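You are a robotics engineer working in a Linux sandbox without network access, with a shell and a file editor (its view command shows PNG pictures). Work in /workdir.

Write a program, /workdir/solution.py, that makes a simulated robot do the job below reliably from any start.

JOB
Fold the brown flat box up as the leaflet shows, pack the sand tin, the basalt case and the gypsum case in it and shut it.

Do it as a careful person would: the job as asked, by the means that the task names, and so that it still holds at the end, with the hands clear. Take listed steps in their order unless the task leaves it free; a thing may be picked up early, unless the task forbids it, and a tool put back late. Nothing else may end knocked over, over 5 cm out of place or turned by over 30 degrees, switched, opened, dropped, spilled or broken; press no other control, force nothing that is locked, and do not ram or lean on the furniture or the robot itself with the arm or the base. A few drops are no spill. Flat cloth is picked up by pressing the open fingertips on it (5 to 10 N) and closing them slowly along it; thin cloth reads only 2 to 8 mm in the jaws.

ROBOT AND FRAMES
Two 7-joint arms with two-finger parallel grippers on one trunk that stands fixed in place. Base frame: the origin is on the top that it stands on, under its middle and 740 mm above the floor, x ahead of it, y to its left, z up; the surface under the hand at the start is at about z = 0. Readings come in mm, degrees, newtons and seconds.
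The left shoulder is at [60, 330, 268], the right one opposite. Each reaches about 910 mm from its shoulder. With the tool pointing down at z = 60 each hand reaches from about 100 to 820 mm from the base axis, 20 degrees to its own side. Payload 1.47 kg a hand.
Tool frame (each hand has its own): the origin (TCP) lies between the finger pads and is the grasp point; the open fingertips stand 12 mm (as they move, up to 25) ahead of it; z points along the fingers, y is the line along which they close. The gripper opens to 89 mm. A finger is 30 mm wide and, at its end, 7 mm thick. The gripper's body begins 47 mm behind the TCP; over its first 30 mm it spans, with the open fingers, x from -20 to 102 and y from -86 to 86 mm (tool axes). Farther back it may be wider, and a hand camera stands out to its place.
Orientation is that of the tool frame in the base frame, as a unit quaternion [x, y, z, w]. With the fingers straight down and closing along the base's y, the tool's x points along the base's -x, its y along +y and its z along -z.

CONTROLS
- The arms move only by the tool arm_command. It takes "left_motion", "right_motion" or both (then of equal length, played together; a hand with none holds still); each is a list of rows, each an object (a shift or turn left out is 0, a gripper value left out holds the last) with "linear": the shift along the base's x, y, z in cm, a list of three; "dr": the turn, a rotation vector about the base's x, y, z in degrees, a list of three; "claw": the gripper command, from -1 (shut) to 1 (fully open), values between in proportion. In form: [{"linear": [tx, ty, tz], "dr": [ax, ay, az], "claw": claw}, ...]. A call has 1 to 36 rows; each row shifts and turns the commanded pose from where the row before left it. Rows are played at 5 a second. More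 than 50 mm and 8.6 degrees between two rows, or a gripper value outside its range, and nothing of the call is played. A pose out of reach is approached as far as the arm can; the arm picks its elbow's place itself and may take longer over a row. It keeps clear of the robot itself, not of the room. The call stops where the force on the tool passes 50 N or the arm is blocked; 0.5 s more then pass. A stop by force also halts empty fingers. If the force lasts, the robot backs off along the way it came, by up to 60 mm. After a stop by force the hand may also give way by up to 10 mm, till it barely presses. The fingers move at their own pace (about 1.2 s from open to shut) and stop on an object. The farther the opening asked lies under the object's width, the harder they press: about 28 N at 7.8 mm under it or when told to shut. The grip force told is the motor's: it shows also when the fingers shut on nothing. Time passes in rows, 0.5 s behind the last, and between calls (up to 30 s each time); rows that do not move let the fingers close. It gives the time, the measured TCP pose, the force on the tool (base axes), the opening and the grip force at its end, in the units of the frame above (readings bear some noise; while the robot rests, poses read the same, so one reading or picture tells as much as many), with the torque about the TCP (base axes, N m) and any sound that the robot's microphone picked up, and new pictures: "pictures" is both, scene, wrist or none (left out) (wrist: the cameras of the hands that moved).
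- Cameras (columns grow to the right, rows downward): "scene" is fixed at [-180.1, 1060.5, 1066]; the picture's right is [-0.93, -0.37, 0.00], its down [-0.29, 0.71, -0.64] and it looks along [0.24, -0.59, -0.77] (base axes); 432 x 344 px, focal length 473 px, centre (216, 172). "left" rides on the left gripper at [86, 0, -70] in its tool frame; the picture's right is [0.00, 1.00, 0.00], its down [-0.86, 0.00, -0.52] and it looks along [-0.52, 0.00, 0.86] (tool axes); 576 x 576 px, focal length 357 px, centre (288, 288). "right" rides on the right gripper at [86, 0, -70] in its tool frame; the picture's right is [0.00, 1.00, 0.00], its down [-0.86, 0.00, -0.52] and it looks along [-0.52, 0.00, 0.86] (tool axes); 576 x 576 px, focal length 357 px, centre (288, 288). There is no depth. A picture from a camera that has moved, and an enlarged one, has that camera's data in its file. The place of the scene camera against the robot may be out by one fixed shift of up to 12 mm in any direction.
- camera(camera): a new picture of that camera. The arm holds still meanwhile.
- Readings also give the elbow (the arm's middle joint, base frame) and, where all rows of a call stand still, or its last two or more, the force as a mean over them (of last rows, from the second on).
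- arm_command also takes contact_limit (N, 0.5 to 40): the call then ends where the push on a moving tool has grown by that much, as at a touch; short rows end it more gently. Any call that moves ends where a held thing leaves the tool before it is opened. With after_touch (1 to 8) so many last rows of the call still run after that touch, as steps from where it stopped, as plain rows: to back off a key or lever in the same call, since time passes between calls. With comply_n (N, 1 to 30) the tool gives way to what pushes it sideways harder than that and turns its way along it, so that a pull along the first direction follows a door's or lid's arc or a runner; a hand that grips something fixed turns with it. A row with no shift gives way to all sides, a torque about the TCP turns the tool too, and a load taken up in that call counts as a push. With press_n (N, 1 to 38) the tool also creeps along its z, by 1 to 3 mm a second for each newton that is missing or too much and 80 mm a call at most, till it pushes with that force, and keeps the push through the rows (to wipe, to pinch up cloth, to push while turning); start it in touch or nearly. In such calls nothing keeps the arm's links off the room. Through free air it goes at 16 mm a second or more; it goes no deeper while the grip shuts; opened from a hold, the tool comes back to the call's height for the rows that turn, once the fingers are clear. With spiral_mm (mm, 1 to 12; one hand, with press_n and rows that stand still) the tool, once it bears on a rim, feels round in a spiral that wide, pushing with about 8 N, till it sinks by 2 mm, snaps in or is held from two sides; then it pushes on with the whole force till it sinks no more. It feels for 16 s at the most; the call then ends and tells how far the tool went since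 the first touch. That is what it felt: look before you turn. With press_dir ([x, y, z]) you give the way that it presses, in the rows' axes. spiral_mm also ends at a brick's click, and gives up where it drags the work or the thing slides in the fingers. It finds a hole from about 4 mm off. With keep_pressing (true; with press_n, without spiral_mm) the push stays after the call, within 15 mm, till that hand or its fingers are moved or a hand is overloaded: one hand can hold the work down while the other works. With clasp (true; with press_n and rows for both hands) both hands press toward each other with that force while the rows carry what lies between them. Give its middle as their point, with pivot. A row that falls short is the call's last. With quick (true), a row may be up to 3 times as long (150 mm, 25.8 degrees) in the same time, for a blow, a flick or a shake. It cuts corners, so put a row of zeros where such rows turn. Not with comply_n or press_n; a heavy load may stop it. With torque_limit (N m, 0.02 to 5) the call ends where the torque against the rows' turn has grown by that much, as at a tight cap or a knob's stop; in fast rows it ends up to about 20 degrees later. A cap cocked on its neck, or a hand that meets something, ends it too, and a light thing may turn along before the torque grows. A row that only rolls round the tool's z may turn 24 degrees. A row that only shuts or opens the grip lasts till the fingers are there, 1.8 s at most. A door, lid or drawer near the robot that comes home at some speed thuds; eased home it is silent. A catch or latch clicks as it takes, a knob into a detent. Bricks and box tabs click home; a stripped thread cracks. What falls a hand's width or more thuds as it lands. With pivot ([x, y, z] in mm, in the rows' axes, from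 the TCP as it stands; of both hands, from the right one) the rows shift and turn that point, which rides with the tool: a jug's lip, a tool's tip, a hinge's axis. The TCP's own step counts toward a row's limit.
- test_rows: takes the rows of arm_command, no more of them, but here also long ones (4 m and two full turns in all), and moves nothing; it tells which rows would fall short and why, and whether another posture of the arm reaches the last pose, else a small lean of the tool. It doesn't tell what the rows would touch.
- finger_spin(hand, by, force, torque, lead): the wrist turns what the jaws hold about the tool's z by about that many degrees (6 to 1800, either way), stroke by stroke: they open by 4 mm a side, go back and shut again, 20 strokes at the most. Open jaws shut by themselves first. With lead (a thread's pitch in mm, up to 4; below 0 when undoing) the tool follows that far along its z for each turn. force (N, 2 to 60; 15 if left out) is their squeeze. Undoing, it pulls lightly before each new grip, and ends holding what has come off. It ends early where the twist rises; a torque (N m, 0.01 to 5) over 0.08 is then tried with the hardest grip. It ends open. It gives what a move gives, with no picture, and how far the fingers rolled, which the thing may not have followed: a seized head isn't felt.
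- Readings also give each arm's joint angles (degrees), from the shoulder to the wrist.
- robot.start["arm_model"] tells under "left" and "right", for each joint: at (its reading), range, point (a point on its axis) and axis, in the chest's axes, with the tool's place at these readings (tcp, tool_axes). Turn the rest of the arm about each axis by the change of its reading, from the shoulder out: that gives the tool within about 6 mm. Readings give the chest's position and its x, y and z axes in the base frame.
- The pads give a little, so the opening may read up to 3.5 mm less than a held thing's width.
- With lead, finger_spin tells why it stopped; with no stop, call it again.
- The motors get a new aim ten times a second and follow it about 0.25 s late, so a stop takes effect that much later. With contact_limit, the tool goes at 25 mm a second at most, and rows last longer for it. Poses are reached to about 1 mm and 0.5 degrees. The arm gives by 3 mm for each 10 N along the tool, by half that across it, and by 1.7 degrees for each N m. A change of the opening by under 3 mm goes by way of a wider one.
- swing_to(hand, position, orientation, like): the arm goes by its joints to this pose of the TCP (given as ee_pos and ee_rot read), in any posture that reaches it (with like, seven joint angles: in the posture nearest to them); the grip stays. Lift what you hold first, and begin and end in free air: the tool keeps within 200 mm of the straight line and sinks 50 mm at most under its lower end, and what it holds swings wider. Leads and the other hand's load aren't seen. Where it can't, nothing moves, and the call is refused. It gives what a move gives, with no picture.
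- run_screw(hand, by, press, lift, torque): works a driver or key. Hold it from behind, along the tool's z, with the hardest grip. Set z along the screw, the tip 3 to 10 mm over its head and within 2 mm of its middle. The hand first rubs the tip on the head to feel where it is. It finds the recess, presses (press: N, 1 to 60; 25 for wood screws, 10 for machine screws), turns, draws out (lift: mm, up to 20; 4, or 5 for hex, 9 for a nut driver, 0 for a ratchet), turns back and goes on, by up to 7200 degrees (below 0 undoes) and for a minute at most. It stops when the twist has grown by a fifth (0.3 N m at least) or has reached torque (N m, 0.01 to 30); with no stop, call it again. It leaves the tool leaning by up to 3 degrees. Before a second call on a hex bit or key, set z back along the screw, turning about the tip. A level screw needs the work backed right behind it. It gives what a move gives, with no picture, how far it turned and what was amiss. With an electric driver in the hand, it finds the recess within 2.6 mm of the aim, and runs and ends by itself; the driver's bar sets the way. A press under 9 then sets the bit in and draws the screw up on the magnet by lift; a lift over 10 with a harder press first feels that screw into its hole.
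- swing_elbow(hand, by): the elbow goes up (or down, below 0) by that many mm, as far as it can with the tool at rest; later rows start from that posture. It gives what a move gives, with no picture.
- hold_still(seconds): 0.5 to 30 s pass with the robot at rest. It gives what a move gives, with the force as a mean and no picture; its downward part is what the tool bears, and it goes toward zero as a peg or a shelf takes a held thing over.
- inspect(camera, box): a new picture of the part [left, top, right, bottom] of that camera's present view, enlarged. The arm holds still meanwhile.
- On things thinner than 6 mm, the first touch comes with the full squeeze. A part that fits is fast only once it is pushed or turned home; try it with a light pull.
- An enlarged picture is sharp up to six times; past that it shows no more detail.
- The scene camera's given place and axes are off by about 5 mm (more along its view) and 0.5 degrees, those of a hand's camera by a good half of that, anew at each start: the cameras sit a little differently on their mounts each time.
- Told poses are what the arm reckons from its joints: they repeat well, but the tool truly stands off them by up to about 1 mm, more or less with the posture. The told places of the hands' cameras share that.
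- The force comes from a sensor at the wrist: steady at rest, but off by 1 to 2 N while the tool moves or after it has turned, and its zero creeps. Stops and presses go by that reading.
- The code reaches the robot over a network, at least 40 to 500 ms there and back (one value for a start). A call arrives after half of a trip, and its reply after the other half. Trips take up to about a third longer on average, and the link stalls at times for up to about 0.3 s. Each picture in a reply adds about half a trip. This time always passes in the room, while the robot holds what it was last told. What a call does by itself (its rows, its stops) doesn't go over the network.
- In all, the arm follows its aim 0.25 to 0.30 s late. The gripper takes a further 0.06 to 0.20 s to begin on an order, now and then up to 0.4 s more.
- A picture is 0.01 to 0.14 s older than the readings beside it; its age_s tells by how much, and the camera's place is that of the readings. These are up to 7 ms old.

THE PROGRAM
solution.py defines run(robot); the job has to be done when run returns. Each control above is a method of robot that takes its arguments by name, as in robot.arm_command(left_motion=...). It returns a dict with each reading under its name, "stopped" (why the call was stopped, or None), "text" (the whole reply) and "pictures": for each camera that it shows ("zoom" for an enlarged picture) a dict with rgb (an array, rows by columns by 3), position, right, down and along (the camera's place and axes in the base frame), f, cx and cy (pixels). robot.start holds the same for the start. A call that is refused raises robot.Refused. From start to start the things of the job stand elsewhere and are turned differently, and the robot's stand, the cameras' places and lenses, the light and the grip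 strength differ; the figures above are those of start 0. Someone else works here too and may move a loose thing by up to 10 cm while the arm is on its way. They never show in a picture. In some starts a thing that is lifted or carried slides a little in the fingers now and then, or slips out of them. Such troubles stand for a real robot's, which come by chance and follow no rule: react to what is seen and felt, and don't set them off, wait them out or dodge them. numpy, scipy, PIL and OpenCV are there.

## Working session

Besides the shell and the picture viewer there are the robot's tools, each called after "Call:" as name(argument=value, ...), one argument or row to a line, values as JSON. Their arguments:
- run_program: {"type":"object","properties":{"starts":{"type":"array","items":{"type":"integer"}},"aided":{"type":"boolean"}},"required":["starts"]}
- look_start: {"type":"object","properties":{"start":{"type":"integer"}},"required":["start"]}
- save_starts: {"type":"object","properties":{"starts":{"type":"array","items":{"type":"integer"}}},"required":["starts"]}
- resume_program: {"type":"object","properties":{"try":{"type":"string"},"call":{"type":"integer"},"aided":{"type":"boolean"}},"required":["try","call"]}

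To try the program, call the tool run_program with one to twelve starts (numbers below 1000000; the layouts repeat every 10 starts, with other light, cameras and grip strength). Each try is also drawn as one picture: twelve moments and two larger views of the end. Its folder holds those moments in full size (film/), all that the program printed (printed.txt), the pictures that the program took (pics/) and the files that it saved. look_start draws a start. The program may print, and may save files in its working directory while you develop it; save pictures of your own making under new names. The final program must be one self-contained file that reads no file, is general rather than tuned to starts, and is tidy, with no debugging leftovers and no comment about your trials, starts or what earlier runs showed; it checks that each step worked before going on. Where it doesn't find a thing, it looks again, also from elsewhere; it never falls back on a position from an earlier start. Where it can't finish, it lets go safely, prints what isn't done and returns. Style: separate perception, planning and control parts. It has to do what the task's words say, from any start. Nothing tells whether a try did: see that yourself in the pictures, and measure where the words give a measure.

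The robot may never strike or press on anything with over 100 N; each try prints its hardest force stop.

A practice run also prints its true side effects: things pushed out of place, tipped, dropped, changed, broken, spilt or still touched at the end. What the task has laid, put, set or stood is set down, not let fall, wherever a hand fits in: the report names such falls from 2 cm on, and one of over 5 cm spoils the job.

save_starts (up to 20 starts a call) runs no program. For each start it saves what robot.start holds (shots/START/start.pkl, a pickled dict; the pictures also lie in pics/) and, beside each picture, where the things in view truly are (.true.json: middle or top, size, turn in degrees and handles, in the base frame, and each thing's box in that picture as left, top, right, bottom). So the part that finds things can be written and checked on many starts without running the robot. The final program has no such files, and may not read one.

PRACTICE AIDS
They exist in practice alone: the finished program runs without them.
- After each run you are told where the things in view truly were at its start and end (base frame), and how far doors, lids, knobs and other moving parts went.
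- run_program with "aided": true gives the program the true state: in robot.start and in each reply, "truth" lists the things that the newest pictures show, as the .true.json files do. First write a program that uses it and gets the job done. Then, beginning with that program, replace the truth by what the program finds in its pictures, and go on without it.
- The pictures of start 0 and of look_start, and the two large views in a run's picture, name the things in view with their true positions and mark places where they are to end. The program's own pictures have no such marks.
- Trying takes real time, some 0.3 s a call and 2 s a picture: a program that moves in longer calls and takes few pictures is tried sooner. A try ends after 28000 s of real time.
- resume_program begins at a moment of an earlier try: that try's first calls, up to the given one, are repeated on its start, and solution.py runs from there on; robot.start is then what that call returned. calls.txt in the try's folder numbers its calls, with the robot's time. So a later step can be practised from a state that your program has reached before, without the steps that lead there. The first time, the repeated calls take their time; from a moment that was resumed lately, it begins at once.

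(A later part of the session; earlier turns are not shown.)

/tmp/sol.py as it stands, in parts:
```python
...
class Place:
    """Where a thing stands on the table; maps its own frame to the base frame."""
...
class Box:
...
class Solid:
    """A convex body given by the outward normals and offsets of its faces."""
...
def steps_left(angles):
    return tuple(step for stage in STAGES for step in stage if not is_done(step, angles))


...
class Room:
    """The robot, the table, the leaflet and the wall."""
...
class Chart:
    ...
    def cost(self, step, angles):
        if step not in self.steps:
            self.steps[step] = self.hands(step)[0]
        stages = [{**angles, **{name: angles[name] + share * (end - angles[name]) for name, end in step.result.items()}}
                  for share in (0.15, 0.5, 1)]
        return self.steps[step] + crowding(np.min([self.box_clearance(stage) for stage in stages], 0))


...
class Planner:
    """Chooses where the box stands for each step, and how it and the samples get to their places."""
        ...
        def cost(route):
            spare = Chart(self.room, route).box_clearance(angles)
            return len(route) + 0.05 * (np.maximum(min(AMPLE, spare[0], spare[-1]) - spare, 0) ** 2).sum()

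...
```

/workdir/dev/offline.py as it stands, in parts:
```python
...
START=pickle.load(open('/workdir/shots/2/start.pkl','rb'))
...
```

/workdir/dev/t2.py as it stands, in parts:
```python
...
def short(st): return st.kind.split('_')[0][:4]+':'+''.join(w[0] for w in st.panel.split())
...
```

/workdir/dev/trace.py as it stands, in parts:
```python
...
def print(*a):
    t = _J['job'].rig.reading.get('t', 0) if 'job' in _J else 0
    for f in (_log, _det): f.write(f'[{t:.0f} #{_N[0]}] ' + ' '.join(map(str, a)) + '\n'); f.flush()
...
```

```bash
cd /workdir && grep -v NOTE runs/054_start122/log.txt | cut -c1-170 | grep -v felt; cat dev/offline.py
```

```text
[81 #59] SURVEY [127,-156,176] agree 1.00 err [-0.1,0.2,-0.2]
[81 #59]  leaflet [('[-0.85,-0.1,0.51]', '[-258,499,409,35,270]')] table [635,60,395,795] {'san': '[253,80,-1]', 'bas': '[144,134,161]', 'gyp': '[148,238,37]'}
[114 #62] PICK_UP l [253,81,0] 53 lean 0
[131 #69] SET_DOWN l [500,225,270] 53 lean 0
[147 #78] look [127,-156,176] agree 1.00 err [-0.3,-0.0,-0.2]
[165 #83] PICK_UP r [144,136,-19] 48 lean 0
[180 #90] SET_DOWN r [500,-525,45] 48 lean 0
[196 #98] look [127,-156,176] agree 1.00 err [-0.3,-0.1,-0.2]
[213 #103] PICK_UP r [148,238,36] 70 lean 10
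[231 #110] SET_DOWN r [75,-650,45] 70 lean 10
[248 #118] look [127,-156,176] agree 1.00 err [-0.2,-0.0,-0.2]
[262 #124] DRAG l [0,40] -> [120,56,176]
[291 #134] look [124,-1,177] agree 0.99 err [-0.4,-0.9,0.1]
[306 #139] DRAG l [0,80] -> [120,150,177]
[328 #149] look [121,131,178] agree 1.00 err [-0.1,-1.6,0.1]
[348 #156] FOLD raise the left side l [-162,-35] h 180 helper [58,0] h 0
[416 #177] look [119,131,179] agree 0.87 err [-0.8,-0.6,0.3] LS=88(88) LFE=-13(-13) LBE=-13(-13)
[429 #182] CARRY r [-92,-50] -> [216,125,164]
[447 #192] look [217,124,164] agree 0.94 err [0.1,-1.1,-0.0]
[464 #199] FOLD raise the right side l [162,65] h 0 helper [-58,60] h 45
[536 #222] look [218,124,164] agree 0.94 err [-0.5,-1.4,-0.0] RS=88(88) RFE=-13(-14) RBE=-13(-14)
[546 #227] CARRY l [-92,-50] -> [204,175,164]
[564 #237] look [204,175,164] agree 0.97 err [0.3,-1.3,-0.0] RFE=-13(-12)
[576 #243] FOLD fold the left front ear in l [-126,-106] h 180 helper [0,60] h 0
[608 #257] look [204,175,164] agree 0.95 err [-0.1,-0.2,0.1] LFE=89(88)
[619 #263] FOLD fold the right back ear in r [126,107] h 0 helper [-50,-60] h 90
[652 #277] look [204,174,165] agree 0.95 err [0.5,-0.6,-0.2] RBE=89(88)
[664 #283] CARRY r [92,50] -> [185,94,169]
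[684 #293] look [186,94,169] agree 0.96 err [0.6,-1.0,-0.2]
[696 #298] CARRY l [-92,50] -> [168,25,172]
[714 #308] look [169,26,172] agree 0.92 err [0.3,-0.4,0.0]
[726 #314] FOLD fold the left back ear in r [-126,107] h 0 helper [-50,-60] h -135
[761 #329] look [169,27,172] agree 0.97 err [-0.1,-0.3,-0.2] LBE=89(88)
[770 #334] CARRY l [-92,50] -> [204,-175,180]
[792 #344] look [206,-175,180] agree 0.97 err [0.6,0.9,0.3]
[804 #351] FOLD fold the right front ear in l [126,-106] h 180 helper [-50,60] h 0
[838 #366] look [205,-176,180] agree 0.97 err [-0.1,0.3,0.3] RFE=89(87)
[847 #371] CARRY l [-92,50] -> [168,-75,172]
[866 #381] look [169,-76,172] agree 0.99 err [0.3,0.5,-0.0]
[878 #387] FOLD roll the front wall over and lock it l [0,-218] h -90 helper [-30,66] h 0
[952 #417] look [169,-77,172] agree 0.93 err [-0.4,-0.5,0.1] FW=90(90) WT=85(81) IW=95(98) RS=90(89) RFE=89(90)
[960 #422] CARRY r [0,-93] -> [156,125,164]
[983 #432] look [156,126,164] agree 0.98 err [-0.8,-0.5,-0.1]
[998 #439] FOLD raise the left wing r [-149,250] h 180 helper [35,250] h 90
[1048 #460] look [158,125,163] agree 0.98 err [-1.0,-0.5,0.3] LW=62(61)
[1057 #465] CARRY r [-92,0] -> [120,150,196]
[1083 #476] look [121,150,196] agree 0.96 err [-0.2,-0.5,0.1]
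[1096 #483] FOLD raise the right wing l [149,250] h 0 helper [-58,280] h 90
[1141 #504] look [127,153,195] agree 1.00 err [-1.0,-0.9,0.2] RW=63(61)
[1153 #510] FOLD raise the lid's flap r [-40,390] h 90 helper [-40,170] h 0
[1219 #534] look [126,155,195] agree 0.99 err [-1.1,-0.3,-0.1] F=91(90)
[1228 #540] CARRY r [-92,-50] -> [205,-179,189]
[1250 #551] look [206,-178,189] agree 0.95 err [-0.2,0.3,0.1] LS=91(90) LW=64(61)
[1262 #557] CARRY l [0,-93] -> [216,-225,188]
[1282 #568] look [218,-223,189] agree 0.92 err [0.4,0.7,0.2]
[1295 #575] FOLD raise the back wall and the lid r [-30,328] h 180 helper [60,-93] h 0
[1376 #598] look [228,-210,189] agree 0.97 err [0.3,-1.0,0.1] BW=36(86) L=14(14) F=90(87)
[1388 #603] PICK_UP l [501,225,1] 53 lean 0
[1394 #606] Setback: the fingers have no proper hold on the sample
[1411 #617] look [228,-210,189] agree 0.96 err [0.4,-1.0,0.1] BW=36(36)
[1473 #663] PICK_UP l [464,290,1] 53 lean 0
[1489 #672] SET_DOWN l [223,-174,279] 53 lean 0
[1511 #681] look [228,-210,189] agree 0.95 err [0.3,-1.0,0.1]
[1519 #685] PICK_UP r [500,-527,45] 48 lean 0
[1536 #694] SET_DOWN r [274,-241,369] 48 lean 0
[1552 #702] look [228,-210,189] agree 0.97 err [0.0,-1.1,0.1]
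[1563 #708] CARRY l [0,-93] -> [180,50,172]
[1588 #718] look [194,48,180] agree 0.97 err [-0.6,-1.3,0.1] BW=-1(4) L=17(9) LW=62(60)
[1594 #722] CARRY l [0,-93] -> [180,-75,196]
[1614 #732] look [179,-76,197] agree 0.94 err [-1.7,-1.0,0.3] BW=10(12) L=16(14)
[1617 #733] Setback: the hands find no free way
[1628 #743] look [180,-76,196] agree 0.94 err [-1.4,-1.1,0.2]
[1630 #744] Setback: the hands find no free way
[1641 #754] look [179,-76,197] agree 0.93 err [-1.6,-1.2,0.3] LS=89(90)
[1644 #755] Setback: the hands find no free way
[1654 #765] look [179,-75,197] agree 0.88 err [-1.9,-0.1,0.3] F=87(87)
[1658 #766] Setback: the hands find no free way
[1674 #776] look [181,-75,196] agree 0.94 err [0.1,-0.3,0.1] LS=91(90)
[1676 #777] Setback: the hands find no free way
[1683 #782] END ['raise the back wall and the lid', 'lower the lid with its wings inside', 'shut the lid with its flap inside', 'pack the gypsum case'] cpu 183
import glob,json,pickle,time,sys,os
from PIL import Image
src=''.join(open(f).read() for f in sorted(glob.glob('/workdir/src/*.py')))
open('/tmp/sol.py','w').write(src); sys.path.insert(0,'/tmp')
from sol import *
np.set_printoptions(suppress=True,linewidth=200,precision=1)
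START=pickle.load(open('/workdir/shots/2/start.pkl','rb'))
ARMS={h:Arm(h,START) for h in HANDS}
CAM=np.array([[0,1,0],[-.857,0,-.515],[-.515,0,.857]]).T
def load(png):
    d=json.load(open(png[:-4]+'.json')); d['rgb']=np.array(Image.open(png).convert('RGB')); return d
def tcp(d):
    A=np.stack([d['right'],d['down'],d['along']],1)@CAM.T
    return np.array(d['position'])-A@[86,0,-70],A
def views_of(run,gap=89,sel=None,mounts=None):
    out=[]
    for f in sorted(glob.glob(f'/workdir/runs/{run}/pics/*t.png')):
        if sel and not sel(int(os.path.basename(f).split('_')[0])): continue
        h='left' if f.endswith('left.png') else 'right'; d=load(f)
        balls=[MAST_BALLS]+[a.column for a in ARMS.values()]
        for k in HANDS:
            g=f.replace(h,k)
            if os.path.exists(g):
                p,A=tcp(load(g)); b=np.c_[ARMS[k].balls(p[None],A[None],gap)[0][0],BALL_RADII]
                balls.append(b[:len(ARM_RADII)] if k==h else b)
        v=View(d,h,gap,np.concatenate(balls),mounts[h] if mounts else np.zeros(6)); v.file=f; out.append(v)
    return out
def truth(s):
    T={}
    for k in (s%10,s%10+10):
        for x in glob.glob(f'/workdir/shots/{k}/pics/*.true.json'):
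            d=json.load(open(x))
            for t in (d if isinstance(d,list) else d.get('things',d)): T.setdefault(t['name'],t)
    return T
def draw(view,box,reach=4,scale=1.5):
    im=np.clip(view.rgb*190,0,255).astype(np.uint8); im[~view.clear]//=2
    im=cv2.resize(im,None,fx=scale,fy=scale); c=Contour(view,box,reach)
    fr=box.frames()
    for n,o in OUTLINES.items():
        cv2.polylines(im,[np.rint(((view.project(o@fr[n][0].T+fr[n][1])+.5)*scale-.5)*8).astype(np.int32)],True,(0,0,255),1,cv2.LINE_AA,3)
    for p,m in zip(c.seen,c.misses(box)): cv2.circle(im,tuple(int(x) for x in np.rint((p+.5)*scale-.5)),1,(0,255,0) if abs(m)<1 else (255,0,0),-1)
    return im
def sheet(ims,cols=3,out='/workdir/pics/m.png'):
    ims=ims+[ims[0]*0]*(-len(ims)%cols)
    Image.fromarray(np.vstack([np.hstack(ims[i:i+cols]) for i in range(0,len(ims),cols)])).save(out)
```

View /workdir/runs/054_start122/film.png

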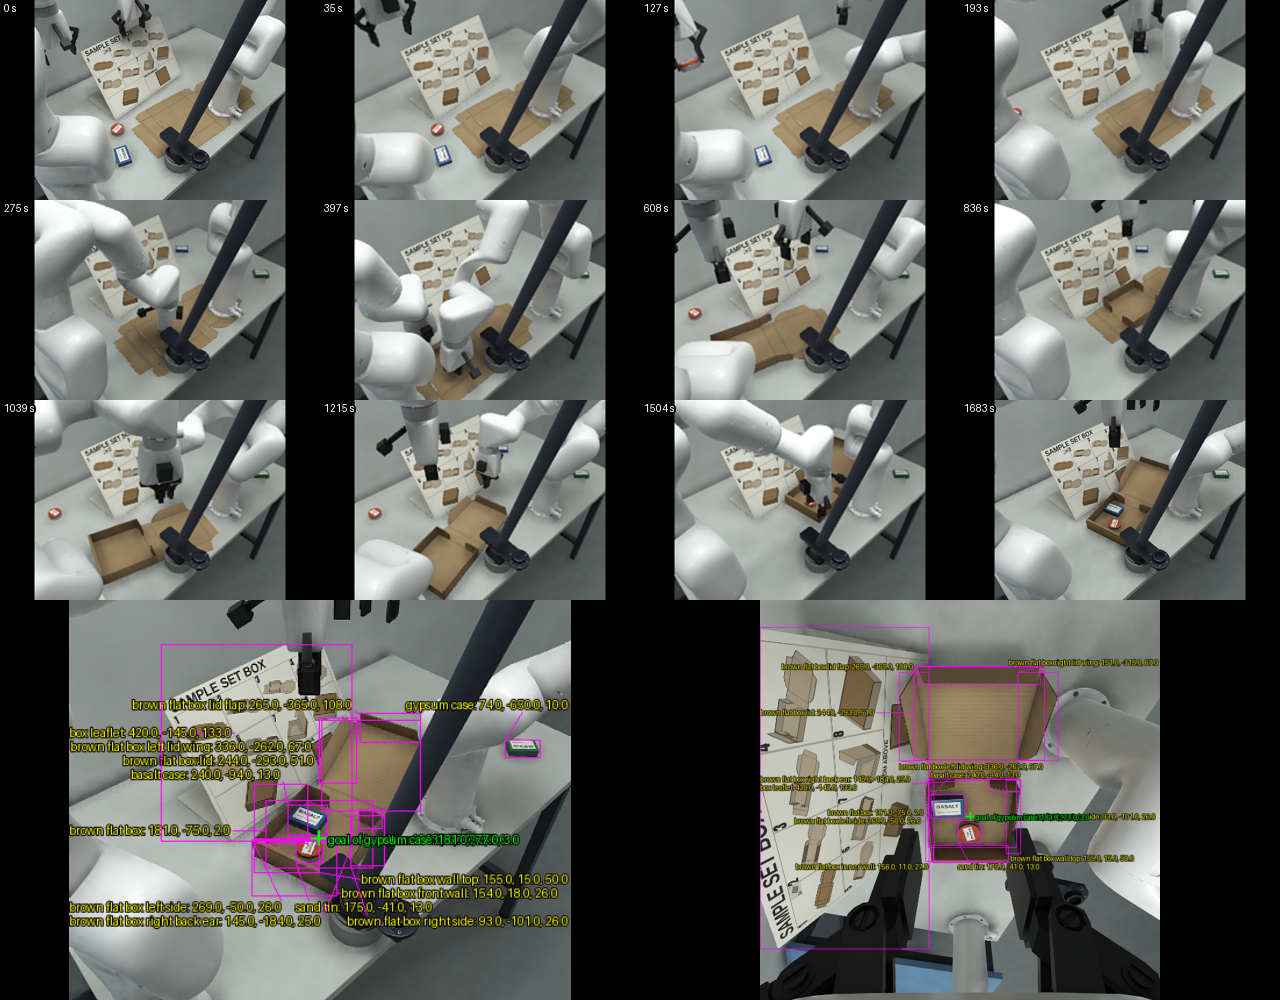

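```bash
cd /workdir && sed -n '/#575\]/,/#598\]/p' runs/054_start122/detail.txt | cut -c1-150; sed -n '/#708\]/,/#718\]/p' runs/054_start122/detail.txt | cut -c1-150
cat > dev/t9.py <<'E'
from t2 import *
def load_state(run,call):
    st=[x for x in map(json.loads,open(f'/workdir/runs/{run}/state.jsonl')) if x['call']<=call][-1]
    so=lambda s: Solid(*map(np.array,s)); room=Room({**START,'arm_model':st['model']}); room.solids=[so(s) for s in st['solids']]; room.table=so(st['table'])
    return room,Box(Place(*st['place']),st['angles']),st
if __name__=='__main__':
    room,box,st=load_state(sys.argv[1],int(sys.argv[2])); P=Planner(room,box.place.yaw); ang=box.angles
    for step in steps_left(ang):
        c=P.chart.cost(step,ang); h=P.chart.steps[step]; pl=P.chart.places
        out=short(step)+': '
        for y in np.unique(pl[:,1]):
            k=np.flatnonzero(pl[:,1]==y); k=k[c[k].argmin()]
            if np.isfinite(c[k]): out+=f'({pl[k,0]:.0f},{y:.0f},{pl[k,2]:.0f}) {h[k]:.0f}+{c[k]-h[k]:.0f} '
        print(out); ang={**ang,**step.result}
E
cd dev && python3 t9.py 054_start122 534
```

```text
[1295 #575] FOLD raise the back wall and the lid r [-30,328] h 180 helper [60,-93] h 0
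   1299 #576 l [59.4,-93.5,14.2] F[0,-1,0] g32.5 q[77,19,2,127,-1,33,-90]
   1300 #577 l [59.4,-93.5,13.9] F[0,-1,0] g9.5 q[77,19,2,127,-1,33,-90]
   1303 #578 r [-29.7,328.2,14.9] F[0,1,-1] g30.0 q[-39,-4,-3,159,0,25,-51]
   1305 #579 r [-29.8,327.9,15.9] F[0,0,-1] g2.8 q[-39,-4,-2,159,-1,25,-50]
   1312 #580 r [-29.4,262.4,169.3] F[0,2,0] g2.8 q[-32,-56,19,169,-9,53,-24]
   1315 #581 r [-29.3,324.8,47.6] F[0,0,-1] g2.8 q[-40,-14,0,162,-7,28,-42]
   1317 #582 r [-29.0,324.5,47.1] F[0,1,-1] g30.0 q[-40,-14,0,162,-7,28,-43]
   1319 #583 r [-29.6,320.4,88.6] F[0,1,-1] g30.0 q[-38,-22,0,161,-6,38,-43]
   1322 #584 r [-30.1,358.6,110.1] F[-1,1,-1] g0.0 q[-51,-14,6,147,4,49,32]
   1324 #585 r [-30.0,354.1,14.6] F[-1,1,0] g0.0 q[-50,1,6,153,3,30,33]
   1332 #586 r [-29.7,210.4,164.2] F[-1,2,0] g0.0 q[-47,-37,12,154,17,73,37]
   1336 #587 r [-29.5,110.4,191.9] F[0,2,-1] g0.0 q[-35,-65,27,160,24,84,54]
   1339 #588 r [-29.4,25.2,174.3] F[-1,2,0] g0.0 q[-26,-72,38,161,36,88,67]
   1360 #590 r [-29.7,199.5,260.3] F[-1,1,-1] g0.0 q[-46,-52,16,146,13,85,44]
   1362 #591 l [59.1,-93.2,13.7] F[0,-1,0] g24.4 q[77,19,3,127,-1,34,-90]
   1364 #592 l [60.1,-92.9,80.2] F[0,-1,-1] g24.4 q[76,11,4,125,-1,44,-90]
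   1368 #593 swing l [308,179,326] q[31,-37,0,133,0,84,-30]
   1372 #594 swing l [208,-162,380] q[71,9,2,81,0,90,128]
   1373 #595 swing r [251,-419,380] q[-25,-50,0,131,0,99,56]
   1376 #596 l [208.4,-162.0,367.8] F[0,1,0] g88.5 q[71,8,2,82,0,90,128] | r [250.2,-418.3,368.4] F[1,-1,-1] g88.8 q[-25,-50,0,131,0,99,56]
[1376 #598] look [228,-210,189] agree 0.97 err [0.3,-1.0,0.1] BW=36(86) L=14(14) F=90(87)
[1563 #708] CARRY l [0,-93] -> [180,50,172]
   1566 #709 l [-0.9,-93.0,18.3] F[0,0,0] g32.5 q[67,18,4,128,-3,34,-98]
   1568 #710 l [-0.9,-93.0,18.2] F[0,0,0] g9.5 q[67,18,4,128,-3,34,-98]
   1574 #711 l [-20.0,-353.8,18.6] F[-1,-1,0] g12.9 q[58,-25,-5,177,-5,28,-129]
   1575 #712 l [-0.5,-93.5,18.5] F[0,0,0] g23.5 q[58,-25,-5,177,-5,28,-130]
   1577 #713 l [-0.7,-93.7,80.9] F[0,0,0] g23.5 q[59,-42,-5,173,-5,48,-130]
   1583 #714 swing l [187,102,380] q[64,-41,-2,127,-1,94,129]
   1586 #715 swing r [176,-156,380] q[52,-50,2,131,2,99,122]
   1588 #716 l [187.1,101.6,367.8] F[0,-1,0] g88.8 q[64,-40,-2,126,-1,94,129] | r [176.4,-155.6,367.8] F[-1,-1,0] g88.8 q[52,-50,2,131,2,99,122]
[1588 #718] look [194,48,180] agree 0.97 err [-0.6,-1.3,0.1] BW=-1(4) L=17(9) LW=62(60)
rais:bw: (240,-400,188) 2+14 (228,-375,180) 5+18 (228,-350,188) 9+19 (228,-325,188) 3+11 (228,-300,188) 3+19 (216,-275,188) 2+19 (216,-250,188) 2+13 (216,-225,188) 2+11 (216,-200,188) 2+21 (216,-175,188) 2+24 (192,-150,196) 2+25 (204,-125,188) 2+39 (180,-100,196) 7+20 (204,-75,188) 12+22 (168,-50,196) 11+26 (156,-25,196) 24+37 (156,0,196) 31+18 (156,25,196) 40+5 (144,50,196) 34+12 (144,75,196) 42+1 (180,100,188) 29+12 (216,200,172) 46+38 (216,225,172) 50+24 
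tuck:l: (168,25,164) 19+22 (180,50,172) 31+7 (156,75,188) 14+2 (168,100,180) 0+3 (156,125,188) 23+0 (132,150,196) 51+4 
pres:l: (216,-400,172) 6+18 (216,-375,172) 5+27 (228,-350,180) 15+25 (228,-325,180) 13+33 (216,-300,180) 14+40 (216,-275,180) 12+45 (216,-250,188) 34+13 (216,-225,188) 30+11 (216,-200,188) 22+17 (168,-175,164) 4+6 (168,-150,172) 4+0 (180,-125,180) 3+0 (180,-100,180) 4+0 (168,-75,180) 5+0 (168,-50,180) 5+0 (168,-25,180) 7+0 (180,0,180) 7+4 (168,25,172) 31+0 (180,50,172) 31+7 (180,75,172) 36+6 (180,100,172) 41+1 (180,125,172) 46+0 (192,150,172) 44+2 (252,175,188) 3+20 (300,200,188) 1+0 (300,225,188) 1+0 (312,250,188) 1+0 (312,275,188) 1+0 (324,300,180) 7+0 (324,325,180) 12+46 
```

```bash
cd /workdir && grep -B4 -A3 REFUSED runs/054_start121/detail.txt | cut -c1-230 | head -50; grep -c REFUSED runs/054*/log.txt; grep -n "swing_to" runs/054_start121/calls.txt | head -3
```

```text
   340 #132 l [0.6,-1.0,65.4] F[-1,0,0] g88.9 q[79,16,3,124,-1,41,-99]
   343 #133 l [0.2,-1.5,10.9] F[0,0,0] g88.9 q[79,23,4,125,-3,33,-98]
   345 #134 l [-0.0,0.7,4.4] F[0,0,0] g69.9 q[79,22,4,126,-3,32,-97]
   347 #135 l [0.3,0.5,86.7] F[0,0,-1] g69.9 q[78,12,5,124,-2,44,-98]
[347 #136]   REFUSED swing_to it found no way there; nothing moved
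   349 #137 l [121.3,-150.3,146.6] F[0,0,0] g69.9 q[77,6,6,120,-1,53,-99]
   350 #138 swing l [121,-151,105] q[80,12,3,123,-1,44,-99]
   352 #139 l [121.4,-150.8,86.5] F[0,0,0] g69.9 q[80,12,3,123,-1,44,-99] | r [60.2,-790.0,387.9] F[1,0,-2] g88.9 q[-76,-2,-14,91,0,91,126]
--
   392 #157 l [-0.2,-0.5,66.1] F[0,0,0] g88.9 q[80,16,3,124,-1,40,81]
   396 #158 l [-0.5,-1.1,11.7] F[0,0,0] g88.9 q[79,23,3,125,-2,32,81]
   397 #159 l [0.5,0.0,4.7] F[0,0,0] g69.9 q[80,23,3,125,-2,32,81]
   399 #160 l [0.4,0.6,86.7] F[0,0,0] g69.9 q[79,13,4,123,-1,45,81]
[399 #161]   REFUSED swing_to it found no way there; nothing moved
   402 #162 l [122.4,-151.4,147.3] F[0,0,-1] g69.9 q[78,7,5,119,-1,54,80]
   403 #163 swing l [123,-152,105] q[78,13,5,123,-2,44,81]
   404 #164 l [123.1,-151.7,87.0] F[0,0,0] g69.9 q[78,12,5,123,-1,44,81] | r [60.3,-789.9,388.1] F[1,0,-2] g88.9 q[-81,-2,-8,91,0,91,125]
--
   445 #182 l [0.9,0.6,65.4] F[-1,0,1] g88.9 q[80,16,2,124,-1,41,-99]
   449 #183 l [0.2,0.7,10.8] F[0,0,0] g88.9 q[80,23,3,125,-2,33,-98]
   450 #184 l [0.1,-0.4,4.5] F[0,0,0] g69.9 q[80,23,3,125,-2,32,-98]
   452 #185 l [0.2,-0.6,87.1] F[0,0,-1] g69.9 q[78,13,4,123,-2,44,-98]
[452 #186]   REFUSED swing_to it found no way there; nothing moved
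   455 #187 l [123.2,-152.4,146.9] F[0,1,-1] g69.9 q[77,7,5,119,-1,54,-99]
   456 #188 swing l [123,-152,105] q[77,13,6,123,-2,44,-98]
   457 #189 l [121.8,-152.5,87.5] F[0,0,0] g69.9 q[77,13,6,123,-2,45,-99] | r [59.4,-790.8,388.0] F[1,0,-2] g88.9 q[-82,-2,-8,91,0,91,126]
--
   501 #207 l [0.0,-0.1,65.3] F[0,0,0] g88.9 q[78,16,4,124,-2,41,-99]
   505 #208 l [-0.4,-0.2,10.5] F[0,0,0] g88.9 q[78,23,4,124,-3,33,-98]
   506 #209 l [-0.6,-0.1,5.9] F[-1,0,2] g69.9 q[79,23,4,125,-4,32,-97]
   508 #210 l [-0.0,-0.3,87.5] F[0,0,-1] g69.9 q[77,13,6,123,-2,44,-98]
[508 #211]   REFUSED swing_to it found no way there; nothing moved
   510 #212 l [121.4,-152.6,147.0] F[0,0,-1] g69.9 q[76,7,7,119,-2,54,-98]
   512 #213 swing l [122,-153,105] q[80,13,3,123,-1,44,-99]
   513 #214 l [121.4,-153.2,86.4] F[0,0,-1] g69.9 q[80,13,3,123,-1,44,-99] | r [58.9,-789.7,388.6] F[1,0,-2] g88.9 q[-82,-2,-8,91,0,91,126]
runs/054_start121/log.txt:4
runs/054_start122/log.txt:0
runs/054_start124/log.txt:0
runs/054_start125/log.txt:0
runs/054_start126/log.txt:0
runs/054_start127/log.txt:0
runs/054_start128/log.txt:0
runs/054_start129/log.txt:0
1:1 1.6 s swing_to
2:2 3.1 s swing_to
3:3 5.0 s swing_to
```

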